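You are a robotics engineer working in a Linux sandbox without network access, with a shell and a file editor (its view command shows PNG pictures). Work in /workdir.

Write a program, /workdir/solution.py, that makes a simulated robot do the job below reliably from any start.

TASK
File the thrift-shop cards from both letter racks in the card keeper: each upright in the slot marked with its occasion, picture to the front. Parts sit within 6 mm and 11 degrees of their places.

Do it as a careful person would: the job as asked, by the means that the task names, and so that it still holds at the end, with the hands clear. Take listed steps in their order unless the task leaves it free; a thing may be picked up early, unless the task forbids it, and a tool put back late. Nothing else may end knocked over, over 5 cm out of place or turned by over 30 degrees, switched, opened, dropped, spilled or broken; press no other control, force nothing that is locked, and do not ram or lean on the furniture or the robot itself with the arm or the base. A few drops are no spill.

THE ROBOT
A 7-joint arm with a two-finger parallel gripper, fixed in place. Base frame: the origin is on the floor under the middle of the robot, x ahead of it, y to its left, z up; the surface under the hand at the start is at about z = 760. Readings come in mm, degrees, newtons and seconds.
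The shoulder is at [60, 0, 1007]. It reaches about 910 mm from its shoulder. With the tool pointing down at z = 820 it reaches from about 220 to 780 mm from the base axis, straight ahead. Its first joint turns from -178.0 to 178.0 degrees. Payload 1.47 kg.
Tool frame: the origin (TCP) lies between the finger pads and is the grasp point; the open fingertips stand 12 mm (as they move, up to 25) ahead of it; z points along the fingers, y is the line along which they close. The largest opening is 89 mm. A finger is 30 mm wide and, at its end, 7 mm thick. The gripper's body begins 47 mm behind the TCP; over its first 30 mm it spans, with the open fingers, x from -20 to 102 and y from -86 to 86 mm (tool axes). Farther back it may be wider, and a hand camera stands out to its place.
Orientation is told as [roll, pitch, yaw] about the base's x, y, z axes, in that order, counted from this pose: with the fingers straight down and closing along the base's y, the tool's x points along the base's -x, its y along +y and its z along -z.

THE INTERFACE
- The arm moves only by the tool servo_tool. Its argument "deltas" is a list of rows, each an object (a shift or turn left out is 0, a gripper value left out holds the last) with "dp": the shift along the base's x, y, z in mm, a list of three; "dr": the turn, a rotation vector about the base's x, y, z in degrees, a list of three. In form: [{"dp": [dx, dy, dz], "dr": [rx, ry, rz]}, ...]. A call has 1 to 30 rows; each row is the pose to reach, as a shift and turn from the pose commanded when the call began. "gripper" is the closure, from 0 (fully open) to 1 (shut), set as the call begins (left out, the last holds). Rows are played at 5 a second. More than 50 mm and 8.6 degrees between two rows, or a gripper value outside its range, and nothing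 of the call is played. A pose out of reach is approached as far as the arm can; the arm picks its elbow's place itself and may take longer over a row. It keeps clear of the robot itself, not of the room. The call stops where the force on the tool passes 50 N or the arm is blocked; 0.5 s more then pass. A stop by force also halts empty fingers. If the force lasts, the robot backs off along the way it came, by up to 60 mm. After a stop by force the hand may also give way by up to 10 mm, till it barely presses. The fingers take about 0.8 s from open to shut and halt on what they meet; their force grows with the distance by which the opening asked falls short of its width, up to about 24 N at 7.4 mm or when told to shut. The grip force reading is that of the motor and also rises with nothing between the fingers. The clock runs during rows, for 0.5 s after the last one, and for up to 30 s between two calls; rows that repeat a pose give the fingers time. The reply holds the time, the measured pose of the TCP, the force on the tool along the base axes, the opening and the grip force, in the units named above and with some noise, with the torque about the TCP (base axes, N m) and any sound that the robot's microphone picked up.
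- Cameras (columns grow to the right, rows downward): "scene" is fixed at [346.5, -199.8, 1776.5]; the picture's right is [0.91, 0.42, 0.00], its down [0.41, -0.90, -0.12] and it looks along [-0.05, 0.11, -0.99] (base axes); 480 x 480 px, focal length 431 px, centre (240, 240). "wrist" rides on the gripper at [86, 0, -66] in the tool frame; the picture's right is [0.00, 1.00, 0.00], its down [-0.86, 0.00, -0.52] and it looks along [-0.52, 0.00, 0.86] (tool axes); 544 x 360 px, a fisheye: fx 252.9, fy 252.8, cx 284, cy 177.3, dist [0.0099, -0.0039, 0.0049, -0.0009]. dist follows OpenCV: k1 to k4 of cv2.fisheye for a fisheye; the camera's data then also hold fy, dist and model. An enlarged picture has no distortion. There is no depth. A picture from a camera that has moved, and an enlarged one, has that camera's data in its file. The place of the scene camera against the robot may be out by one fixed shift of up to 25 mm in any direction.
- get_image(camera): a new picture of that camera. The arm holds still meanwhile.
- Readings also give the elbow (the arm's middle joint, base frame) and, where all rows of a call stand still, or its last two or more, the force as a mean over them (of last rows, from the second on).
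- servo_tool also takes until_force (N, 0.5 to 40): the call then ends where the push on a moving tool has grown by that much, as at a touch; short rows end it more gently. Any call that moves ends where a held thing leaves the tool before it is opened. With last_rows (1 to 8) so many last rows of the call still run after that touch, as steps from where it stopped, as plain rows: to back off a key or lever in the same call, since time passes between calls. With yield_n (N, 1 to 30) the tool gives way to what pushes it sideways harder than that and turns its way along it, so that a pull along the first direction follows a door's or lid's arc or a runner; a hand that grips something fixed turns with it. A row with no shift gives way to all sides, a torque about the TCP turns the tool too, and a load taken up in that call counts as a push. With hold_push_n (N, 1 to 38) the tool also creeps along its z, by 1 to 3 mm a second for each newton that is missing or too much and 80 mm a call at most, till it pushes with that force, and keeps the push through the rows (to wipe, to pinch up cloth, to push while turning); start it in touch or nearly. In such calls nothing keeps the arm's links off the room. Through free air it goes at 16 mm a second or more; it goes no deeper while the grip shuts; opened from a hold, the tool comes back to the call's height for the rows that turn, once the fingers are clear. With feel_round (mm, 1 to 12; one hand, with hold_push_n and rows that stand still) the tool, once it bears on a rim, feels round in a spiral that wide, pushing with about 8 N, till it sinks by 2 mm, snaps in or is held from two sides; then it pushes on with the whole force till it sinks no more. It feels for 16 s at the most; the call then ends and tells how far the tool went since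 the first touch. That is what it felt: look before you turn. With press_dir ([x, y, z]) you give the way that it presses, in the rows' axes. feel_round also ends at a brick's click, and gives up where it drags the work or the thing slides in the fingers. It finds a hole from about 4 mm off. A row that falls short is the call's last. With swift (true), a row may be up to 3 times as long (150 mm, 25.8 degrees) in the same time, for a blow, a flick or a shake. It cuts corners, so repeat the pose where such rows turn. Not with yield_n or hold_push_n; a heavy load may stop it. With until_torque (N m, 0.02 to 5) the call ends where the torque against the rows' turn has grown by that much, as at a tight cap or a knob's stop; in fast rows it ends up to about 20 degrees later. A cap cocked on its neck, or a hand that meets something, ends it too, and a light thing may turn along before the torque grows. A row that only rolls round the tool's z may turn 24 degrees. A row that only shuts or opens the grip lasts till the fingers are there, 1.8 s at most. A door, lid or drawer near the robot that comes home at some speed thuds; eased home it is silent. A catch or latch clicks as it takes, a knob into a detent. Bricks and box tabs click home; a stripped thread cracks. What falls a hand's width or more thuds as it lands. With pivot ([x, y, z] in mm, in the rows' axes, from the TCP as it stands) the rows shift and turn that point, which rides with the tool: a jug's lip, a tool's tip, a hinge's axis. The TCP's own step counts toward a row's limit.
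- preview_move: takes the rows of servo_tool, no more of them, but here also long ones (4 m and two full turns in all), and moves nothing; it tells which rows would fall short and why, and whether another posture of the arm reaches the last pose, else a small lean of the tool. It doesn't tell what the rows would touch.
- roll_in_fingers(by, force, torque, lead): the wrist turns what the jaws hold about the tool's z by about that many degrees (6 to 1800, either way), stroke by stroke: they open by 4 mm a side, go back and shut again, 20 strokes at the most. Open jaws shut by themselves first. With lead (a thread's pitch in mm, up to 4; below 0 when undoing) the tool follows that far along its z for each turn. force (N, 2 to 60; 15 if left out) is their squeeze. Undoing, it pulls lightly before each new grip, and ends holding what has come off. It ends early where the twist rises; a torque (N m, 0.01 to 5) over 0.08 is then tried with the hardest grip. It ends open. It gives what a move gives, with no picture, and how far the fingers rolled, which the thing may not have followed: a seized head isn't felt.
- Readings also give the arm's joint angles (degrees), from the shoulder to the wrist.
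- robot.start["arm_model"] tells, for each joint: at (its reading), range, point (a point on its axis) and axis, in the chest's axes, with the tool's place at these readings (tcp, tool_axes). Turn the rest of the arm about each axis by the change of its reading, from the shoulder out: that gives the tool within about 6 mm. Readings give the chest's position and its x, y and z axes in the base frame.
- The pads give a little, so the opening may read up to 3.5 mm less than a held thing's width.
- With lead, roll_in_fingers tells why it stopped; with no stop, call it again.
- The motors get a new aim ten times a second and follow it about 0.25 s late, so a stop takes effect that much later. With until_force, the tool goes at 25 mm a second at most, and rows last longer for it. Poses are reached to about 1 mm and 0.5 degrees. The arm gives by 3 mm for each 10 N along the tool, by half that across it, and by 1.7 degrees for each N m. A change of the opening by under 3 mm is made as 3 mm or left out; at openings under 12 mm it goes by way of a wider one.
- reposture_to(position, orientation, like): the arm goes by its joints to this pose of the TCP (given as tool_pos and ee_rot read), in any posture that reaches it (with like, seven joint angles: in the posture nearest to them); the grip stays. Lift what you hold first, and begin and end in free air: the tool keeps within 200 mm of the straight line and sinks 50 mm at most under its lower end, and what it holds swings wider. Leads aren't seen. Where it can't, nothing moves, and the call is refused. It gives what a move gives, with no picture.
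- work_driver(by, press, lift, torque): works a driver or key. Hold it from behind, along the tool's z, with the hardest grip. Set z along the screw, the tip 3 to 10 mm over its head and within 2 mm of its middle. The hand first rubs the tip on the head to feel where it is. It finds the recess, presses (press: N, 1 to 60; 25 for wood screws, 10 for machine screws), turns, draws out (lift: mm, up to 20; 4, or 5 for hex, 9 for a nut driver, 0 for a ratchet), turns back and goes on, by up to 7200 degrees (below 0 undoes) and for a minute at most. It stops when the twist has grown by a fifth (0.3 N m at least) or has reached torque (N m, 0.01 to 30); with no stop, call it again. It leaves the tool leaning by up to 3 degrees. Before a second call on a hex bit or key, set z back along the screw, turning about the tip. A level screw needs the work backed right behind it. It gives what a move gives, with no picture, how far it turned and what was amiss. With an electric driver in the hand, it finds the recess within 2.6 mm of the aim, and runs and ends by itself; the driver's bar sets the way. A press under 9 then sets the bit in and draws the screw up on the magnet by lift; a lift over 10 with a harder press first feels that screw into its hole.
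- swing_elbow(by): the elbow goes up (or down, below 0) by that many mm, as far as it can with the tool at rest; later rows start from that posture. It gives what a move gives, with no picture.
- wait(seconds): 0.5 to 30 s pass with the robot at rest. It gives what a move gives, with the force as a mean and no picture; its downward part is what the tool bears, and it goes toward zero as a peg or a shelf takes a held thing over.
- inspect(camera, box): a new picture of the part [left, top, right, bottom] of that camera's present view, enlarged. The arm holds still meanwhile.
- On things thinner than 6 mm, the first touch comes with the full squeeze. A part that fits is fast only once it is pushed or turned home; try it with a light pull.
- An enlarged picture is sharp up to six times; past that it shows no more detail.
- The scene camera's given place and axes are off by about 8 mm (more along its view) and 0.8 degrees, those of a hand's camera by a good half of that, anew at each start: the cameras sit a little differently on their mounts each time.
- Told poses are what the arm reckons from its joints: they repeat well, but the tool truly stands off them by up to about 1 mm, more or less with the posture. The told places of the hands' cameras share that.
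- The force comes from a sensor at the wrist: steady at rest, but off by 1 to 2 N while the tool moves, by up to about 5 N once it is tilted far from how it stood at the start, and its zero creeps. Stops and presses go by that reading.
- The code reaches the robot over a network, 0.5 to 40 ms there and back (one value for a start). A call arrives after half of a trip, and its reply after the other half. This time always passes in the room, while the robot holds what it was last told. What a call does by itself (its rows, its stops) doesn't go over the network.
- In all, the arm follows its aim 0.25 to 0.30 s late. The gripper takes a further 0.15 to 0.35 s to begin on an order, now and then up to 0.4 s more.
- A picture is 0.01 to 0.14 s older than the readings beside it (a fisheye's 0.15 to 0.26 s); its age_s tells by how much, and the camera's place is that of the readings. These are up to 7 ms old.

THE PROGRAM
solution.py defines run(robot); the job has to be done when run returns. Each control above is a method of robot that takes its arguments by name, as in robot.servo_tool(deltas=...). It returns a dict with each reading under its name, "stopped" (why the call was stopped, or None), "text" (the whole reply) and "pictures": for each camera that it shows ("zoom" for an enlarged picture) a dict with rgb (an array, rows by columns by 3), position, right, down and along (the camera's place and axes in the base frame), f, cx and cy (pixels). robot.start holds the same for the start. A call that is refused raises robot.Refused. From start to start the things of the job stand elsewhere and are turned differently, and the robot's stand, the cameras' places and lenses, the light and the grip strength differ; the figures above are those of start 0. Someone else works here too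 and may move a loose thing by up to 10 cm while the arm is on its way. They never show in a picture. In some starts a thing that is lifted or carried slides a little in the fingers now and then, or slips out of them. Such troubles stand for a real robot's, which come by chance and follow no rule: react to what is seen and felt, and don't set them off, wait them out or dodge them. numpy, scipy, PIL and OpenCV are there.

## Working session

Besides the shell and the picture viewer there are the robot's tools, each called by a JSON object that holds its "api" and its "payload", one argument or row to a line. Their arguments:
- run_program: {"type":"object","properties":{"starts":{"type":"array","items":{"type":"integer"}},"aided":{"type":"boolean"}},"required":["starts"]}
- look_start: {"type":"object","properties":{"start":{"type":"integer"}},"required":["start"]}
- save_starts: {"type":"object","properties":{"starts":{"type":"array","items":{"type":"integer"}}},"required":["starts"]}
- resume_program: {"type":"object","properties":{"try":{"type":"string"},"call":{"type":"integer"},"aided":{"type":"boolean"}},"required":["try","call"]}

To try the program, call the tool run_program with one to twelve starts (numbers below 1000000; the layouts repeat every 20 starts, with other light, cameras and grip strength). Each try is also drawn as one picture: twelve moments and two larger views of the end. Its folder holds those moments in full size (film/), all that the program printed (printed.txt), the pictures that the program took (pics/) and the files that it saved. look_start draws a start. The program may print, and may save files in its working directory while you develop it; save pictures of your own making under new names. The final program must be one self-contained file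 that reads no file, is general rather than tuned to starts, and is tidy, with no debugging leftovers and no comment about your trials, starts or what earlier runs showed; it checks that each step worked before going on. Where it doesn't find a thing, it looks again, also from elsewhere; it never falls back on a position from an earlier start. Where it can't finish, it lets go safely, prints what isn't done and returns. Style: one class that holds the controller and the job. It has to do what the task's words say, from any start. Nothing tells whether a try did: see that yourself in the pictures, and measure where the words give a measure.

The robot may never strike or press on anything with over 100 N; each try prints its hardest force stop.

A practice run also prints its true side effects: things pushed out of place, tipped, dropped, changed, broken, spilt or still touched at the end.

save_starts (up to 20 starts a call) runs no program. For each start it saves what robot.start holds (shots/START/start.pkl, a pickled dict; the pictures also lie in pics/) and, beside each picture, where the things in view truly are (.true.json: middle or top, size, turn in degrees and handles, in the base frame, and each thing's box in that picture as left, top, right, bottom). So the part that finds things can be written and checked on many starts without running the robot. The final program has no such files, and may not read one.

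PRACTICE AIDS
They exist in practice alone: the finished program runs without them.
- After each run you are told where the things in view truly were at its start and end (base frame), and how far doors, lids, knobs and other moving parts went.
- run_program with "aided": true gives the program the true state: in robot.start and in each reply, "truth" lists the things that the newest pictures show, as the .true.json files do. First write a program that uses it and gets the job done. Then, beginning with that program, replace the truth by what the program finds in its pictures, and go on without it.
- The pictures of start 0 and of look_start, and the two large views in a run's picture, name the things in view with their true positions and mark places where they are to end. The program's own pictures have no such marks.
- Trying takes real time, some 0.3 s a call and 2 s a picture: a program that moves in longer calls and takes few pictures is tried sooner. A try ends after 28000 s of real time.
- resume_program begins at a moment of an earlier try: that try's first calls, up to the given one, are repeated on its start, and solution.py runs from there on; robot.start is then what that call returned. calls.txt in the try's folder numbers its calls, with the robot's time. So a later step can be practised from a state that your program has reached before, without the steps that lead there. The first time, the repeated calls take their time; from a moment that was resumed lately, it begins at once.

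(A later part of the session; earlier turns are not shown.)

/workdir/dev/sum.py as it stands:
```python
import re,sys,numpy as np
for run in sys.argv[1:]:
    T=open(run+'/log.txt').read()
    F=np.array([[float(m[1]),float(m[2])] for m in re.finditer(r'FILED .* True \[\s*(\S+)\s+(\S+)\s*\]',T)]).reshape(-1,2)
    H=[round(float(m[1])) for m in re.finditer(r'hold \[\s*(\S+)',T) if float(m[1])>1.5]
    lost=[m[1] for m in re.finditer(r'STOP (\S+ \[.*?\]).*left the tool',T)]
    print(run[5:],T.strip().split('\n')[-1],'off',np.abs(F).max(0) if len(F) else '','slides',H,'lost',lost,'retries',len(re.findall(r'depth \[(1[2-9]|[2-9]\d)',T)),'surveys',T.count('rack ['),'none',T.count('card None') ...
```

```bash
cd /workdir; ls; ls runs | tail -30; python3 dev/sum.py runs/010*
```

```text
dev
pics
runs
shots
solution.py
start0
summ.py
summ.txt
005_start2
005_start3
005_start4
005_start5
005_start6
005_start7
005_start8
006_start0
007_start0
008_start0
008_start14
008_start2
009_start10
009_start16
009_start2
009_start3
009_start6
009_start8
010_start21
010_start24
010_start25
010_start27
010_start29
010_start31
010_start32
010_start33
010_start35
010_start37
010_start38
010_start39
010_start21 done 11 off [ 63.  307.5] slides [2, 2, 3, 3, 3, 3, 9, 9, 13] lost [] retries 8 surveys 2 none 0 blocked 0  grips  
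010_start24 done 11 off [105.  310.5] slides [3, 4, 4, 21] lost ['184.8 [480.2, 94.4, 1060.1]'] retries 6 surveys 2 none 0 blocked 0  grips  
010_start25 done 11 off [5.  1.5] slides [] lost [] retries 0 surveys 2 none 0 blocked 0  grips  
010_start27 done 11 off [ 82.78 216.91] slides [2, 2, 2, 2, 2, 4, 4] lost ['373.9 [436.3, 376.9, 937.1]'] retries 8 surveys 2 none 0 blocked 0  grips  
010_start29 done 10 off [ 75.  300.5] slides [6, 3, 3, 4, 3, 4, 4, 3, 5, 5, 5, 5, 5, 5, 5] lost ['188.4 [478.5, 94.8, 1060.1]', '358.1 [361.3, 311.1, 927.1]'] retries 26 surveys 11 none 9 blocked 0  grips  
010_start31 done 11 off [2.57 2.65] slides [3, 5, 5, 18] lost ['417.8 [574.3, 121.0, 944.7]'] retries 1 surveys 11 none 6 blocked 0  grips  
010_start32 done 11 off [1.56 1.95] slides [16, 2] lost [] retries 0 surveys 6 none 0 blocked 0  grips {'25 20', '22 0'} 
010_start33 done 11 off [2.38 0.88] slides [] lost [] retries 0 surveys 2 none 0 blocked 0  grips  
010_start35 done 10 off [2.  1.5] slides [2, 6] lost ['327.8 [414.4, 62.9, 1057.5]'] retries 1 surveys 9 none 4 blocked 0  grips  
010_start37 done 11 off [2.57 0.88] slides [] lost [] retries 0 surveys 2 none 0 blocked 0  grips  
010_start38 done 11 off [5.61 0.88] slides [] lost [] retries 1 surveys 2 none 0 blocked 0  grips  
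010_start39 done 11 off [2.27 1.59] slides [3] lost [] retries 0 surveys 2 none 0 blocked 0  grips {'22 8', '22 0'} 
```

```bash
cd /workdir; wc dev/main.py; sed -n 1,420p dev/main.py
```

```text
  698  4258 36890 dev/main.py
"""Files the greeting cards from the letter racks in the card keeper.

The wrist camera is first calibrated on the red arrows of the keeper's labels.
Cards are found by their white edges and named by their faces. Each is pinched
at the top, drawn straight out of its rack and lowered into its slot.

Poses are 4 x 4 matrices in mm. The axes of a card, a slot or the keeper point
to the back, to the left and up; a card's origin is the middle of its foot.
"""
import cv2
import numpy as np
from scipy.optimize import least_squares, linear_sum_assignment
from scipy.spatial.transform import Rotation

CARD_WIDTH, CARD_HEIGHT = 89.0, 127.0
TITLE_WIDTH, TITLE_HEIGHT, TITLE_DROP = 80, 12, 15   # a title's box; its middle under the top edge
RACK_TOPS = 132.0 + 6.0 * np.arange(6)   # top edges of racked cards, over the table
RACK_PITCH = 30.0
RACK_SEARCH = 190                        # how far about a place a rack is looked for
RACK_PLACES = ((-40, 280), (0, 330), (-60, 420), (120, 300))   # where to look, behind and beside the keeper
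RACK_DEPTH = 22.0                        # how deep a card stands in a rack's slot

TABLE_Z = 760.0
KEEPER_HEIGHT = 33.5                     # the labels over the table
KEEPER_DEPTH = 25.5                      # the labels over a slot's floor
SLOTS = np.array([[30.0 * row - 75, 52.5 * side, -KEEPER_DEPTH] for side in (1, -1) for row in range(6)])
ARROWS = np.array([[back, np.sign(left) * 106.3, 0] for back, left, _ in SLOTS])
OUTLINE = np.array([[back, left, 0] for back in (-93, 93) for left in (-158, 158)], float)

FULL_OPENING, PICK_OPENING, RELEASE_OPENING = 89.0, 18.0, 13.0
PAD_SIDE, FINGER_TIP = 14.0, 22.5        # tool x of a pad's side, tool z of a finger's end
GRIP_DEPTH = 11.0                        # the TCP under a card's top edge
GRIPS = ((0, 0), (22, 0), (22, 8), (22, 15), (25, 20))   # mm off the middle, degrees of slant
DRAW = 45.0                              # the straight pull that frees a card
CARRY_HEIGHT = RACK_TOPS[-1] + 22        # a carried card's foot over the table
REACH = 632.0                            # shoulder to wrist, with a margin
TOOL_DOWN = np.diag([-1.0, 1.0, -1.0])

#TABLES#


class CardFiler:
    """The robot's controller and the job."""

    def __init__(self, robot):
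        self.robot = robot
        self.reading = robot.start
        self.aim = self.tool()
        self.shoulder = np.add(robot.start["chest position"], robot.start["arm_model"]["point"][1])
        self.lens = robot.start["pictures"]["wrist"]
        self.mount = np.linalg.inv(self.tool()) @ self.told_pose(self.lens)
        self.mount_error = np.eye(4)
        self.keeper = None
        self.slot_of = {}
        self.filed = set()

    # ---------------------------------------------------------------- geometry

    @staticmethod
    def pose(position=(0, 0, 0), turn=(0, 0, 0)):
        """A pose from a position and a rotation vector in degrees."""
        matrix = np.eye(4)
        matrix[:3, :3] = Rotation.from_rotvec(turn, degrees=True).as_matrix()
        matrix[:3, 3] = position
        return matrix

    @staticmethod
    def apply(pose, points):
        return np.asarray(points, float) @ pose[:3, :3].T + pose[:3, 3]

    @staticmethod
    def heading(pose):
        return np.degrees(np.arctan2(pose[1, 0], pose[0, 0]))

    def raised(self, pose, by):
        return self.pose((0, 0, by)) @ pose

    def turned(self, pose, pivot, turn):
        return self.pose(pivot, turn) @ self.pose(-np.asarray(pivot)) @ pose

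    def bearing(self, pose):
        """The direction from the shoulder to a pose, in degrees."""
        x, y, _ = pose[:3, 3] - self.shoulder
        return np.degrees(np.arctan2(y, x))

    def stretch(self, tool):
        """How far the wrist is from the shoulder at this pose of the tool."""
        flange = self.apply(tool, (0, 0, -247)) - self.shoulder
        along = flange @ tool[:3, 2]
        return np.hypot(along, np.sqrt(max(flange @ flange - along ** 2, 0)) - 76)

    def within_reach(self, tool, pivot):
        """The pose, leant toward the robot about the pivot as far as the reach needs."""
        x, y, _ = pivot - self.shoulder
        axis = np.array([y, -x, 0]) / np.hypot(x, y)
        for lean in range(60):
            leant = self.turned(tool, pivot, axis * lean)
            if self.stretch(leant) <= REACH:
                break
        return leant

    def grip_pose(self, side, offset=0, slant=0):
        """The tool in a card's axes, with the camera on its left (1) or right (-1)."""
        upright = self.pose((0, side * offset, CARD_HEIGHT - GRIP_DEPTH), (-side * slant, 0, 0))
        upright[:3, :3] = upright[:3, :3] @ [[0, side, 0], [side, 0, 0], [0, 0, -1]]
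        return upright

    def at_height(self, pose, over_table):
        return self.raised(pose, self.keeper[2, 3] - KEEPER_HEIGHT + over_table - pose[2, 3])

    # ------------------------------------------------------------------ motion

    def tool(self):
        matrix = self.pose(self.reading["tool_pos"])
        matrix[:3, :3] = Rotation.from_euler("xyz", self.reading["ee_rot"], degrees=True).as_matrix() @ TOOL_DOWN
        return matrix

    def path(self, target, step):
        """Poses from the present aim to the target, turning the way the last joint allows."""
        start = self.aim
        spin = (self.heading(target) - self.heading(start) + 180) % 360 - 180
        swing = (self.bearing(target) - self.bearing(start) + 180) % 360 - 180
        joint = self.reading["joint angles"][6] + swing - spin
        if abs(joint) > 180:
            spin += 360 * np.sign(joint)
        rest = start[:3, :3].T @ self.pose(turn=(0, 0, -spin))[:3, :3] @ target[:3, :3]
        rest = Rotation.from_matrix(rest).as_rotvec(degrees=True)
        shift = target[:3, 3] - start[:3, 3]
        count = int(np.ceil(max(np.linalg.norm(shift) / step, (abs(spin) + np.linalg.norm(rest)) / 8, 1)))
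        poses = []
        for share in np.arange(1, count + 1) / count:
            pose = self.pose(turn=(0, 0, spin * share)) @ start @ self.pose(turn=rest * share)
            pose[:3, 3] = start[:3, 3] + shift * share
            poses.append(pose)
        return poses

    def play(self, poses, **options):
        """Plays poses as rows; tells whether nothing stopped them."""
        for first in range(0, len(poses), 22):
            chunk = poses[first:first + 22]
            rows = [{"dp": (pose[:3, 3] - self.aim[:3, 3]).tolist(),
                     "dr": Rotation.from_matrix(pose[:3, :3] @ self.aim[:3, :3].T).as_rotvec(degrees=True).tolist()}
                    for pose in chunk]
            self.reading = self.robot.servo_tool(deltas=rows, **options)
            self.aim = chunk[-1]
            if self.reading["stopped"] or self.distance(self.aim) > 8:
                self.aim = self.tool()
                return False
        return True

    def distance(self, pose):
        """How far the tool is from a pose, at the TCP or at a held card's foot."""
        points = [(0, 0, 0), (CARD_WIDTH / 2, 0, CARD_HEIGHT)]
        return np.linalg.norm(self.apply(pose, points) - self.apply(self.tool(), points), axis=1).max()

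    def move(self, target, step=40, **options):
        """Goes straight to a pose and comes to rest; tells whether it got there."""
        for _ in range(3):
            if self.play(self.path(target, step) + [target] * 2, **options):
                if self.distance(target) < 1.5:
                    return True
                self.aim = self.tool()
            elif "force" in (self.reading["stopped"] or "") or "left the tool" in (self.reading["stopped"] or ""):
                return False
            step = min(step, 15)
        return self.distance(target) < 4

    def travel(self, target, **options):
        """Takes the empty hand to a pose, passing over the cards."""
        if np.linalg.norm(target[:2, 3] - self.aim[:2, 3]) > 90:
            for end in (self.aim, target):
                rise = TABLE_Z + RACK_TOPS[-1] + 60 - end[2, 3]
                if rise > 0:
                    above = self.raised(end, rise)
                    self.move(self.within_reach(above, self.apply(above, (0, 0, FINGER_TIP))))
        return self.move(target, **options)

    def set_opening(self, opening):
        self.play([self.aim] * 4, gripper=1 - opening / FULL_OPENING)

    def holding(self):
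        return 0.25 < self.reading["opening"] < 3

    # ----------------------------------------------------------------- pictures

    @staticmethod
    def told_pose(picture):
        matrix = np.eye(4)
        axes = np.stack([picture["right"], picture["down"], picture["along"]], 1)
        matrix[:3, :3] = Rotation.from_matrix(axes).as_matrix()
        matrix[:3, 3] = picture["position"]
        return matrix

    def view(self, picture, error):
        """A picture with its camera's pose and with maps of how white and how unlike wood it is."""
        rgb = np.asarray(picture["rgb"], np.float32)
        level = np.log(cv2.GaussianBlur(rgb, (0, 0), 0.6) + 10)
        told = self.told_pose(picture)
        return dict(picture, rgb=rgb, white=level.min(2), cool=level[..., 2] - level[..., 0],
                    told=told, pose=told @ error)

    @staticmethod
    def project(view, points):
        local = (np.asarray(points, float) - view["pose"][:3, 3]) @ view["pose"][:3, :3]
        x, y, z = np.moveaxis(local, -1, 0)
        if view.get("model") == "fisheye":
            radius = np.maximum(np.hypot(x, y), 1e-9)
            angle = np.arctan2(radius, z)
            scale = angle * np.polyval([*view["dist"][::-1], 1], angle ** 2) / radius
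        else:
            scale = 1 / np.maximum(z, 1e-3)
        return np.stack([view["cx"] + view["f"] * x * scale, view["cy"] + view.get("fy", view["f"]) * y * scale], -1)

    @staticmethod
    def sample(image, pixels):
        """The image at rows of pixel places; its border lasts outward."""
        pixels = np.clip(pixels, -9, 9999).astype(np.float32) - 0.5
        return cv2.remap(image, pixels[..., 0], pixels[..., 1], cv2.INTER_LINEAR, borderMode=cv2.BORDER_REPLICATE)

    def flatten(self, view, frame, rows, columns, channel="rgb"):
        """The plane z = 0 of a frame as seen in a view: rows along its x, columns along its y."""
        grid = np.stack(np.broadcast_arrays(rows[:, None], columns[None, :], 0), -1)
        return self.sample(view[channel], self.project(view, self.apply(frame, grid)))

    def look(self, points, margin=12):
        """An enlarged wrist picture of these points."""
        pixels = self.project(dict(self.lens, pose=self.tool() @ self.mount @ self.mount_error), points)
        size = np.array(self.lens["rgb"].shape[1::-1])
        low = np.clip(pixels.min(0) - margin, 0, size - 40)
        high = np.clip(pixels.max(0) + margin, low + 40, size)
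        reply = self.robot.inspect(camera="wrist", box=[int(edge) for edge in (*low, *high)])
        return self.view(reply["pictures"]["zoom"], self.mount_error)

    def overlook(self, frame, yaw, height, tilt=0):
        """A tool pose from which the camera, above a frame's origin, has that in clear view."""
        tool = self.pose((0, 0, height), (0, 0, yaw))
        tool[:3, :3] = tool[:3, :3] @ TOOL_DOWN
        tool = tool @ self.pose((0.27 * (height + 66) - 86, 0, 0))
        tool = frame @ self.turned(tool, np.zeros(3), tool[:3, 1] * tilt)
        return self.within_reach(tool, self.apply(tool, (0, 0, FINGER_TIP)))

    # ------------------------------------------------------------------- keeper

    def match_keeper(self, view, centre, headings, span, cell):
        """The best fit of a pale-ended, slotted wooden block: its score and pose."""
        back, left = np.meshgrid(np.arange(-90, 91, cell), np.arange(-156, 157, cell), indexing="ij")
        wood = (abs(left) < 103).astype(np.float32)
        slot = wood * np.exp(-(((back + 90) % 30 - 15) / 3.5) ** 2) * (abs(left) > 5)
        light = (1 - 0.3 * wood - 0.4 * slot).astype(np.float32)
        axis = np.arange(-span, span + 1, cell, dtype=float)
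        best = (-1, None)
        for heading in headings:
            frame = self.pose(centre, (0, 0, heading))
            flat = self.flatten(view, frame, axis, axis)
            total = flat.sum(2) + 30
            score = (cv2.matchTemplate(total, light, cv2.TM_CCOEFF_NORMED)
                     + cv2.matchTemplate((flat[..., 0] - flat[..., 2]) / total, wood, cv2.TM_CCOEFF_NORMED)) / 2
            _, top, _, (column, row) = cv2.minMaxLoc(score)
            if top > best[0]:
                best = (top, frame @ self.pose((axis[row] + 90, axis[column] + 156, 0)))
        return best

    def find_arrows(self, view, keeper, which):
        """Those of the labels' red arrows that show near their places: indices and pixels."""
        axis = np.arange(-11, 11.1, 0.25)
        found, pixels = [], []
        for index in which:
            frame = keeper @ self.pose(ARROWS[index])
            patch = self.flatten(view, frame, axis, axis)
            paper = patch[patch[..., 2] >= np.percentile(patch[..., 2], 75)].mean(0)
            red = (patch / (paper + 1)) @ np.float32([1, -2, 1])
            _, peak, _, (column, row) = cv2.minMaxLoc(cv2.GaussianBlur(red, (0, 0), 4))
            near = np.hypot(axis[:, None] - axis[row], axis[None, :] - axis[column]) < 5
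            weight = np.clip(red - 0.4 * peak, 0, None) * near
            if peak > 0.15 and 8 < np.count_nonzero(weight) / 16 < 45 and max(abs(axis[[row, column]])) < 8.5:
                middle = np.array([weight.sum(1) @ axis, weight.sum(0) @ axis, 0]) / weight.sum()
                found.append(index)
                pixels.append(self.project(view, self.apply(frame, middle)))
        return found, np.reshape(pixels, (-1, 2))

    def sight_keeper(self, guess, yaw, height, tilt=0, shift=0):
        """Looks at the keeper from above: the view, the keeper's seeming pose and its arrows."""
        self.travel(self.overlook(guess @ self.pose((shift, 0, 0)), yaw, height, tilt))
        view = self.look(self.apply(guess, OUTLINE), margin=25)
        _, seen = self.match_keeper(view, guess[:3, 3], self.heading(guess) + np.arange(-6, 6.1, 1.5), 220, 2)
        return (view, seen, *self.find_arrows(view, seen, range(len(ARROWS))))

    def keeper_guesses(self):
        """Likely poses of the keeper, from the fixed camera and from ever new places of the hand."""
        pictures = self.robot.start["pictures"]
        for bearing in (None, 0, 45, -45, 90):
            if bearing is not None:
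                spot = self.pose(turn=(0, 0, bearing)) @ self.pose((450, 0, TABLE_Z))
                self.travel(self.overlook(spot, 180, 360))
                pictures = {name: self.robot.get_image(camera=name)["pictures"][name] for name in pictures}
            matches = [self.match_keeper(self.view(picture, np.eye(4)), (400, 100, TABLE_Z + KEEPER_HEIGHT),
                                         np.arange(-90, 90, 4.5), 750, 3) for picture in pictures.values()]
            for score, pose in sorted(matches, key=lambda match: -match[0]):
                if score > 0.45:
                    facing = np.cos(np.radians(self.heading(pose) - self.bearing(pose))) > 0
                    yield pose if facing else pose @ self.pose(turn=(0, 0, 180))

    def calibrate(self, guess, sights):
        """Fits the keeper's pose and the camera's true mount to the arrows; tells whether they fit."""
        def poses(values):
            return self.pose(values[:3], values[3:6]), guess @ self.pose(values[6:9], (0, 0, values[9]))

        def misfit(values):
            error, keeper = poses(values)
            arrows = [(self.project(dict(view, pose=view["told"] @ error), self.apply(keeper, ARROWS[found]))
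                       - pixels).ravel() for view, _, found, pixels in sights]
            return np.concatenate([*arrows, np.full(16, keeper[2, 3] - KEEPER_HEIGHT - TABLE_Z)])

        fit = least_squares(misfit, np.zeros(10), loss="soft_l1", f_scale=0.5)
        if np.median(abs(fit.fun)) > 1:
            return False
        self.mount_error, self.keeper = poses(fit.x)
        return True

    def label_print(self, view, index):
        """How much ink lies along a label's word, from its first letter to its last."""
        back, left, _ = ARROWS[index]
        frame = self.keeper @ self.pose((back, np.sign(left) * 131.5, 0), (0, 0, 180))
        view = dict(view, pose=view["told"] @ self.mount_error)
        grey = self.flatten(view, frame, np.arange(-9, 9, 0.25), np.arange(-22.5, 22.5, 0.25))[..., 1]
        paper = np.maximum(cv2.blur(cv2.dilate(grey, np.ones((25, 25))), (25, 25)), 1)
        ink = np.clip(0.85 - grey / paper, 0, None)
        rows = np.nonzero(ink.mean(1) >= 0.25 * ink.mean(1).max())[0]
        word = cv2.resize(ink[rows[0]:rows[-1] + 1], (LABEL_SIZE[1], LABEL_SIZE[0]), interpolation=cv2.INTER_AREA)
        return word / max(word.max(), 1e-6)

    @staticmethod
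    def decode(digits, shape):
        return np.array([int(digit, 16) for digit in digits], float).reshape(shape) / 15

    @staticmethod
    def likeness(one, other):
        one, other = one - one.mean(), other - other.mean()
        return (one * other).sum() / (np.linalg.norm(one) * np.linalg.norm(other) + 1e-9)

    def read_labels(self, views):
        """Gives each occasion the slot whose label names it; tells whether all could be read."""
        names = list(LABELS)
        prints = [[self.label_print(view, index) for view in views] for index in range(len(SLOTS))]
        scores = np.array([[max(self.likeness(seen, self.decode(LABELS[name], LABEL_SIZE)) for seen in label)
                            for label in prints] for name in names])
        rows, slots = linear_sum_assignment(-scores)
        self.slot_of = {names[row]: slot for row, slot in zip(rows, slots)}
        return scores[rows, slots].min() > 0.4

    def find_keeper(self):
        """Finds the keeper, calibrates the camera on it and reads its labels."""
        self.set_opening(FULL_OPENING)
        for guess in self.keeper_guesses():
            turn = 1 if self.reading["joint angles"][6] > 0 else -1
            sights = []
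            for yaw, height, tilt, shift in ((90, 270, 0, -70), (90, 190, 0, 60), (180, 200, 0, 0),
                                             (270, 270, 0, -70), (270, 190, 0, 60), (270, 220, 20, 0)):
                sight = self.sight_keeper(guess, turn * yaw, height, tilt, shift)
                if len(sight[2]) >= 6:
                    sights.append(sight)
                    guess = sight[1]
                elif not sights:
                    break
            if len(sights) >= 4 and self.calibrate(guess, sights) and self.read_labels([s[0] for s in sights]):
                return True
        return False

    def check_keeper(self, side):
        """Updates the keeper's pose from the arrows on one side; tells whether they were there."""
        which = np.nonzero(ARROWS[:, 1] * side > 0)[0]
        view = self.look(self.apply(self.keeper, ARROWS[which]), margin=20)
        found, pixels = self.find_arrows(view, self.keeper, which)
        if len(found) < 5:
            return False

        def shifted(values):
            return self.keeper @ self.pose((values[0], values[1], 0), (0, 0, values[2]))

        fit = least_squares(lambda values: (self.project(view, self.apply(shifted(values), ARROWS[found]))
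                                            - pixels).ravel(), np.zeros(3), loss="soft_l1")
        self.keeper = shifted(fit.x)
        return True

    # -------------------------------------------------------------------- cards

    @staticmethod
    def soften(contrast):
        return contrast / (abs(contrast) + 0.15)

    def edge_profile(self, view, starts, ends, count, channel="white"):
        """How much like a card's white edge each line is along its length, from -1 to 1."""
        points = starts[:, None] + np.linspace(0, 1, count)[:, None] * (ends - starts)[:, None]
        pixels = self.project(view, points)
        along = pixels[:, -1] - pixels[:, 0]
        across = along[:, ::-1] * (1, -1) / (np.linalg.norm(along, axis=1, keepdims=True) + 1e-9)
        width = np.maximum(1.2 * view["f"] / np.linalg.norm(points - view["pose"][:3, 3], axis=-1), 2)
        middle, one, other = (self.sample(view[channel], pixels + sign * width[..., None] * across[:, None])
                              for sign in (0, 1, -1))
        return (self.soften(middle - one) + self.soften(middle - other)) / 2

    def edge_map(self, flats, angle, back):
        """How well all views agree on a card's top edge at this angle, about a place this far back."""
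        square = np.float32([[0, 0], [0, 100], [100, 0]])
        source = self.apply(self.pose(turn=(0, 0, angle)), np.c_[square - RACK_SEARCH + (back, 0), np.zeros(3)])
        warp = cv2.getAffineTransform(np.float32(source[:, 1::-1] + len(flats[0]) // 2), square[:, ::-1].copy())
        scores = []
        for flat in flats:
            image = cv2.warpAffine(flat, warp, (2 * RACK_SEARCH + 1,) * 2, borderMode=cv2.BORDER_REPLICATE)
            image = cv2.blur(image, (5, 1))
            ridge = self.soften(image - np.maximum(np.roll(image, 2, 0), np.roll(image, -2, 0)))
            ridge = cv2.dilate(np.maximum(ridge, 0), np.ones((2, 1)))
            scores.append(cv2.blur(ridge, (int(CARD_WIDTH), 1), borderType=cv2.BORDER_CONSTANT))
        return cv2.dilate((np.min(scores, 0) + np.mean(scores, 0)) / 2, np.ones((3, 1)))

    def match_rack(self, views, place):
        """The best fit of a rack's stair of top edges: for each step its score and its middle's pose."""
        axis = np.arange(-RACK_SEARCH - 100, RACK_SEARCH + 101, dtype=float)
        levels = [self.at_height(place, top) for top in RACK_TOPS]
        backs = RACK_PITCH * (np.arange(len(levels)) - (len(levels) - 1) / 2)
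```

```bash
cd /workdir; sed -n 420,700p dev/main.py; cat dev/wrap.py dev/mk.sh
```

```text
        backs = RACK_PITCH * (np.arange(len(levels)) - (len(levels) - 1) / 2)
        flats = [[self.flatten(view, level, axis, axis, "white") for view in views] for level in levels]
        grid = np.stack([*np.meshgrid(axis[100:-100], axis[100:-100], indexing="ij"), 0 * flats[0][0][100:-100, 100:-100]], -1)
        best = (-1, [])
        for angle in np.arange(-44, 45, 2.0):
            turn = self.pose(turn=(0, 0, angle))
            maps = np.array([self.edge_map(flat, angle, back) for flat, back in zip(flats, backs)])
            offset = abs(self.apply(np.linalg.inv(self.keeper) @ place @ turn, grid))
            total = np.clip(maps - 0.2, 0, None).sum(0) * ((offset[..., 0] > 150) | (offset[..., 1] > 190))
            row, column = np.unravel_index(np.argmax(total), total.shape)
            if total[row, column] > best[0]:
                middle = turn @ self.pose(grid[row, column] - (0.5, 0, 0))
                best = (total[row, column], [(score, level @ middle @ self.pose((back, 0, 0)))
                                             for score, level, back in zip(maps[:, row, column], levels, backs)])
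        self.note("rack", np.array([score for score, _ in best[1]]), best[1][0][1])
        return best[1]

    def survey(self, place, side):
        """Looks for a rack about a place: for each step, from the front, its score and its card's top edge."""
        level = self.at_height(place, RACK_TOPS.mean())
        views = []
        for shift in (70, -10, -90):
            self.travel(self.overlook(level @ self.pose((shift, 0, 0)), -90 * side, 170), gripper=0.0)
            views.append(self.look(self.apply(level, [(-150, 0, 0), (150, 0, 0), (0, -130, 0), (0, 130, 0)])))
        return self.match_rack(views, level)

    def fit_card(self, views, top, side, play):
        """Fits a card's top and near side edge, the last view being edge-on: its pose and each view's scores."""
        def lines(values):
            back, left, yaw, lean = values.T
            yaw, lean = np.radians(yaw), np.radians(lean)
            middle = np.stack([back, left, 0 * back], 1)
            half = np.stack([-np.sin(yaw), np.cos(yaw), 0 * yaw], 1) * side * CARD_WIDTH / 2
            down = -np.stack([np.sin(lean) * np.cos(yaw), np.sin(lean) * np.sin(yaw), np.cos(lean)], 1)
            ends = (middle - 0.9 * half, middle + 0.9 * half, middle + half + 2 * down, middle + half + 85 * down)
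            return [self.apply(top, end) for end in ends]

        def scores(values):
            a, b, c, d = lines(values)
            return np.array([[self.edge_profile(view, a, b, 40).mean(1), self.edge_profile(view, c, d, 40).mean(1)]
                             for view in views])

        best = np.zeros(4)
        for edge, first_view, spans, steps in ((0, 0, (play, 0, 4, 0), (0.4, 1, 0.5, 1)),
                                               (0, -1, (1.5, 0, 1, 0), (0.1, 1, 0.2, 1)),
                                               (1, 0, (0, 10, 0, 8), (1, 0.4, 1, 0.2))):
            axes = [np.arange(-span, span + step / 2, step) for span, step in zip(spans, steps)]
            values = best + np.stack(np.meshgrid(*axes), -1).reshape(-1, 4)
            best = values[np.argmax(scores(values)[first_view:, edge].sum(0))]
        card = (top @ self.pose((*best[:2], 0), (0, 0, best[2])) @ self.pose(turn=(0, best[3], 0))
                @ self.pose((0, 0, -CARD_HEIGHT)))
        self.note("fit", best, scores(best[None])[..., 0])
        return card, scores(best[None])[..., 0]

    def top_of(self, card):
        return self.pose(self.apply(card, (0, 0, CARD_HEIGHT)), (0, 0, self.heading(card)))

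    def corners(self, card):
        return self.apply(card, [(0, side * CARD_WIDTH / 2, up) for side in (1, -1) for up in (RACK_DEPTH, CARD_HEIGHT)])

    def read_title(self, view, card):
        """The occasion that a card's title names and how far left the title lies, or None."""
        def letters(image):
            return np.float32(image - cv2.blur(image, (61, 1)))

        frame = card @ self.pose((-0.5, 0, CARD_HEIGHT - TITLE_DROP), (0, 90, 0))
        rows, columns = (np.arange(-half, half, 0.25) + 0.125 for half in (TITLE_HEIGHT / 2 + 4, TITLE_WIDTH / 2 + 10))
        face = np.log(self.flatten(view, frame, rows, -columns) + 10).mean(2)
        face = letters(cv2.GaussianBlur(face, (0, 0), 3.5))
        matches = []
        for name, digits in TITLES.items():
            title = cv2.resize(self.decode(digits, TITLE_SIZE), (4 * TITLE_WIDTH, 4 * TITLE_HEIGHT),
                               interpolation=cv2.INTER_CUBIC)
            _, score, _, (column, _) = cv2.minMaxLoc(cv2.matchTemplate(face, letters(title), cv2.TM_CCOEFF_NORMED))
            matches.append((score, name, 10 - column / 4))
        (score, name, left), (rival, _, _) = sorted(matches, reverse=True)[:2]
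        self.note("title", name, np.array([score, rival, left]))
        return (name, left) if score > max(0.55, rival + 0.08) else None

    def find_pinch(self):
        """Where the held card's white top edge passes between the black fingers, or None."""
        tool = self.tool()
        line = np.linspace(*self.apply(tool, [(PAD_SIDE, 0, FINGER_TIP - 4), (PAD_SIDE, 0, -20)]), 154)
        view = self.look(line, margin=30)
        shifts = np.arange(-2.5, 2.6, 0.1)[:, None, None] * tool[:3, 1]
        white = cv2.blur(self.sample(view["white"], self.project(view, line + shifts)), (1, 7)).max(0)
        drop = np.convolve(white, np.repeat([-1, 1], 4) / 4, "valid")
        self.note("pinch", drop.max())
        return line[np.argmax(drop) + 4] if drop.max() > 0.3 else None

    def find_foot(self, card, side):
        """Where the held card's side edge ends against the keeper's wood, or None."""
        corner = self.apply(card, (0, side * CARD_WIDTH / 2, 0))
        sight = corner - (self.tool() @ self.mount @ self.mount_error)[:3, 3]
        along = sight * (sight @ card[:3, 2]) / (sight @ sight) - card[:3, 2]
        start, beyond = (corner + length * along / np.linalg.norm(along) for length in (-22, 22))
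        view = self.look([start, beyond], margin=15)
        offset, slope = (grid.reshape(-1, 1) * card[:3, 0]
                         for grid in np.meshgrid(np.arange(-2.5, 2.6, 0.15), np.arange(-0.6, 0.7, 0.15)))
        starts, ends = start + offset - slope, beyond + offset + slope
        run = np.cumsum(self.edge_profile(view, starts, ends, 177, "cool") - 0.3, axis=1)
        line, end = np.unravel_index(np.argmax(run), run.shape)
        self.note("foot", run.max(), end, run[line, -1])
        if run.max() < 3 or end > 165:
            return None
        return starts[line] + (ends[line] - starts[line]) * (end + 0.5) / 176, view

    def measure_hold(self, grip, side):
        """The tool's pose on the held card as the camera shows it, or None."""
        tool = self.tool()
        pinch, foot = self.find_pinch(), self.find_foot(tool @ np.linalg.inv(grip), side)
        if pinch is None or foot is None:
            return None
        tip, view = foot

        def moved(values):
            slide, twist, skew = values
            return self.pose((0, 0, slide)) @ self.turned(grip, grip[:3, 3], (twist, skew, 0))

        def misfit(values):
            card = tool @ np.linalg.inv(moved(values))
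            corner = self.apply(card, (0, side * CARD_WIDTH / 2, 0))
            return [*(self.project(view, corner) - self.project(view, tip)),
                    self.apply(np.linalg.inv(card), pinch)[2] - CARD_HEIGHT]

        fit = least_squares(misfit, np.zeros(3))
        self.note("hold", fit.x)
        return moved(fit.x)

    def note(self, *items):
        pass

    # ---------------------------------------------------------------------- job

    def slot(self, name):
        return self.keeper @ self.pose(SLOTS[self.slot_of[name]])

    def look_at_card(self, top, side, back, left, up):
        """A picture of a standing card, with the TCP this far from the middle of its top edge."""
        tool = top @ self.pose((back, side * left, up + GRIP_DEPTH - CARD_HEIGHT)) @ self.grip_pose(side)
        self.travel(self.within_reach(tool, top[:3, 3]), gripper=1 - PICK_OPENING / FULL_OPENING)
        return self.look(self.corners(top @ self.pose((-5, 0, -CARD_HEIGHT))), margin=25)

    def examine(self, top, side, play):
        """Looks at a standing card from the front and from above: its pose and its occasion, or None."""
        views = [self.look_at_card(top, side, -70, -25, 95), self.look_at_card(top, side, 0, 0, 60)]
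        card, scores = self.fit_card(views, top, side, play)
        title = scores[-1, 0] > 0.2 and self.read_title(views[0], card)
        if not title:
            return None
        name, left = title
        return card @ self.pose((0, left, 0)), name

    def seat_of(self, card):
        """Where a leaning card would stand upright in the middle of its rack's slot."""
        middle = self.apply(card, (0, 0, RACK_DEPTH / 2))
        return self.pose(middle - (0, 0, RACK_DEPTH / 2), (0, 0, self.heading(card)))

    def choose_grip(self, seat, name, side):
        """The plainest grip with which the arm reaches both the card's seat and its slot, or None."""
        for offset, slant in GRIPS:
            grip = self.grip_pose(side, offset, slant)
            poses = (seat @ self.pose((12, 0, DRAW)) @ grip, self.raised(self.slot(name), 45) @ grip)
            if max(map(self.stretch, poses)) <= REACH + 6:
                self.note("grip", offset, slant)
                return grip
        return None

    def let_go(self):
        self.set_opening(RELEASE_OPENING)
        self.move(self.raised(self.aim, DRAW), 8)

    def pick(self, card, grip):
        """Pinches a card, stands it upright and draws it out; tells whether it is in the hand."""
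        astride = self.pose(self.apply(card, (0, 0, CARD_HEIGHT - 14)) - (0, 0, CARD_HEIGHT - 14),
                            (0, 0, self.heading(card))) @ grip
        grasp = self.seat_of(card) @ grip
        if (self.move(self.raised(astride, DRAW)) and self.move(astride, 5, until_force=3) and self.move(grasp, 4)):
            unloaded = self.reading["ft_force"][2]
            self.set_opening(0)
            drawn = self.holding() and self.move(self.raised(grasp, DRAW), 5, until_force=3)
            if drawn and self.holding() and unloaded - self.reading["ft_force"][2] < 2:
                return True
            if self.holding():
                self.move(grasp, 3, until_force=6)
        self.let_go()
        return False

    def carry(self, card, hold, **options):
        """Takes the held card's foot to a pose; tells whether it got there, still held."""
        return self.holding() and self.move(self.within_reach(card @ hold, card[:3, 3]), **options) and self.holding()

    def carry_over(self, place, hold):
        """Takes the held card up, clear of all others, and over a place."""
        return (self.carry(self.at_height(self.aim @ np.linalg.inv(hold), CARRY_HEIGHT), hold)
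                and self.carry(self.at_height(place, CARRY_HEIGHT), hold))

    def lower(self, slot, hold):
        """Feels the held card down into a slot; how far it stays over the slot's floor."""
        if (self.carry_over(slot, hold) and self.carry(self.raised(slot, 80), hold, step=5, until_force=3)
                and self.carry(self.raised(slot, KEEPER_DEPTH + 10), hold, step=5, until_force=3)
                and self.move(self.raised(slot, 6) @ hold, 2, until_force=2.5)):
            self.move(self.raised(slot, -4) @ hold, 1, until_force=2)
        return (np.linalg.inv(slot) @ self.tool() @ np.linalg.inv(hold))[2, 3]

    def release(self, home, hold):
        """Rests the card against its slot's back wall, where it stays nearly upright, and lets go."""
        rest = home @ self.pose((2.2, 0, 0)) @ hold
        self.play([self.raised(self.aim, 1.5)] * 2 + [self.raised(rest, 1.5)] * 2 + [self.raised(rest, 0.3)] * 2)
        self.let_go()

    def insert(self, name, grip, side, seat):
        """Stands the held card in its slot or, failing that, back in its seat."""
        hold = grip
        for nudge in (0, 0, 2, -2, 4, -4, None):
            if not self.carry_over(self.keeper @ self.pose((0, side * 35, 0)), grip):
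                break
            self.check_keeper(side)
            self.note("keeper", self.keeper)
            seen = self.measure_hold(grip, side)
            hold = hold if seen is None else seen
            slot = seat if nudge is None else self.slot(name) @ self.pose((0, nudge, 0))
            gap = self.lower(slot, hold)
            self.note("depth", gap)
            if self.holding() and (gap < 12 or nudge is None):
                self.release(self.raised(slot, gap), hold)
                return
            self.move(self.raised(self.aim, 15))
        self.let_go()

    def stands_filed(self, name, side):
        """Tells whether a card stands in this occasion's slot."""
        top = self.top_of(self.slot(name))
        card, scores = self.fit_card([self.look_at_card(top, side, 0, -25, 90)], top, side, 14)
        return scores[0, 0] > 0.3 and abs(self.heading(np.linalg.inv(top) @ card)) < 3

    def file_card(self, card, name, side):
        """Takes a card from its rack to its slot; tells whether it stands there."""
        seat = self.seat_of(card)
        grip = self.choose_grip(seat, name, side)
        if grip is None or not self.pick(card, grip):
            return False
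        self.insert(name, grip, side, seat)
        if self.stands_filed(name, side):
            self.filed.add(name)
        return name in self.filed

    def missing(self):
        return [name for name in TITLES if name not in self.filed]

    def empty_rack(self, place):
        """Files the cards that stand about a place, and looks afresh after each setback."""
        side = 1 if self.bearing(place) < self.heading(self.keeper) else -1
        setbacks = [0] * len(RACK_TOPS)
        while self.missing():
            for step, (score, top) in enumerate(self.survey(place, side)):
                if score < 0.1 or setbacks[step] >= 3 or not self.missing():
                    continue
                seen = self.examine(top, side, 6)
                if (seen or score > 0.35) and not (seen and self.file_card(*seen, side)):
                    setbacks[step] += 1
                    break
            else:
                return

    def run(self):
        if not self.find_keeper():
            print("Not done: the card keeper was not found.")
            return
        for back, left in RACK_PLACES:
            places = [self.keeper @ self.pose((back, side * left, 0)) for side in (1, -1)]
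            for place in sorted(places, key=lambda place: np.linalg.norm(place[:3, 3] - self.shoulder)):
                self.empty_rack(place)
        self.travel(self.overlook(self.keeper, 90 if self.reading["joint angles"][6] > 0 else -90, 280))
        print("Not filed: " + ", ".join(self.missing()) if self.missing() else "All cards are filed.")


def run(robot):
    CardFiler(robot).run()


# ---- development logging ----
import builtins, pickle, traceback
np.set_printoptions(precision=2, suppress=True, linewidth=250)
def log(*a):
    with open('log.txt','a') as f: builtins.print(*a,file=f)
class Dev(CardFiler):
    def __init__(s,r):
        CardFiler.__init__(s,r); s.pics=[]; s.T={}; s.up(r.start); s.cur=None
    def up(s,r):
        for t in r.get('truth',[]): s.T[t['name']]=t
    def note(s,*a):
        log('   ',*[ (np.r_[x[:3,3],s.heading(x)] if getattr(x,'shape',0)==(4,4) else (x.ravel() if hasattr(x,'ravel') else x)) for x in a])
    def look(s,points,margin=12):
        import sys
        tag=sys._getframe(1).f_code.co_name
        real=s.robot; got=[]
        class P:
            def inspect(_,**k): got.append(real.inspect(**k)); return got[-1]
        s.robot=P()
        try: v=CardFiler.look(s,points,margin)
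        finally: s.robot=real
        r=got[0]; s.up(r)
        s.pics.append((f'{tag} {s.cur}',dict(pictures=dict(r['pictures']),truth=r.get('truth'),err=s.mount_error,tool=s.tool(),keeper=s.keeper,points=np.array(points),args={k:x for k,x in sys._getframe(1).f_locals.items() if k in('top','side','hold','card','level','guess','name')})))
        return v
    def play(s,poses,**o):
        ok=CardFiler.play(s,poses,**o); r=s.reading
        e=np.linalg.inv(poses[-1])@s.tool()
        with open('moves.txt','a') as f: builtins.print(r['time'],len(poses),o,r['tool_pos'],r['ee_rot'],'err',e[:3,3],Rotation.from_matrix(e[:3,:3]).as_rotvec(degrees=True),r['ft_force'],r['opening'],r['joint angles'],round(s.stretch(poses[-1])),r['stopped'],file=f)
        if not ok and not('as much as was asked' in str(r['stopped']) and o.get('until_force')==2): log('  STOP',r['time'],r['tool_pos'],o,str(r['stopped'])[:90])
        return ok
    def calibrate(s,g,si):
        ok=CardFiler.calibrate(s,g,si)
        log('calib',ok,[len(x[2]) for x in si],s.mount_error[:3,3],Rotation.from_matrix(s.mount_error[:3,:3]).as_rotvec(degrees=True),s.T.get('card keeper',{}).get('centre')); 
        if ok: s.note('keeper',s.keeper)
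        return ok
    def examine(s,top,side,play):
        s.cur=None; r=CardFiler.examine(s,top,side,play); s.cur=r and r[1]
        s.pics[-1][1]['found']=r
        if s.T and r:
            card=r[0]; c=s.apply(card,(0,0,63.5)); t=min((t for k,t in s.T.items() if k.startswith('small')),key=lambda t:np.linalg.norm(c-t['centre']))
            tn=t['name'][6:-5]; log('card',r[1],'' if tn==r[1] else 'WRONG '+tn,'err',(c-t['centre'])@card[:3,:3],round(s.heading(card)-t['yaw']-90,1))
        else: log('card',s.cur)
        return r

    def measure_hold(s,hold,side):
        h=CardFiler.measure_hold(s,hold,side)
        t=s.T.get(f'small {s.cur} card')
        if t and h is not None:
            c=s.tool()@np.linalg.inv(h); log('    holderr',(s.apply(c,(0,0,63.5))-t['centre'])@c[:3,:3],t['tilt'],round(float(np.degrees(np.arccos(min(1,c[2,2])))),1))
        return h
    def stands_filed(s,name,side):
        ok=CardFiler.stands_filed(s,name,side); t=s.T.get(f'small {name} card')
        if t:
            K=s.T['card keeper']; k=s.pose(K['centre'],(0,0,K['yaw']+90))
            log('  FILED',name,ok,s.apply(np.linalg.inv(k),t['centre'])[:2]-SLOTS[s.slot_of[name],:2],t['tilt'],t['foot_top_z'],'bias',getattr(s,'b',None))
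        else: log('  FILED',name,ok)
        return ok
def run(robot):
    d=Dev(robot)
    try: d.run()
    except Exception: log(traceback.format_exc()); raise
    finally: pickle.dump(d.pics,open('log.pkl','wb')); log('done',len(d.filed))
#!/bin/bash
# mk.sh [final]
cd /workdir
python3 - <<'P'
s=open('dev/main.py').read().replace('#TABLES#\n',open('dev/tables.py').read())
open('dev/built.py','w').write(s)
P
if [ "$1" = final ]; then cp dev/built.py solution.py; else cat dev/built.py dev/wrap.py > solution.py; fi
```

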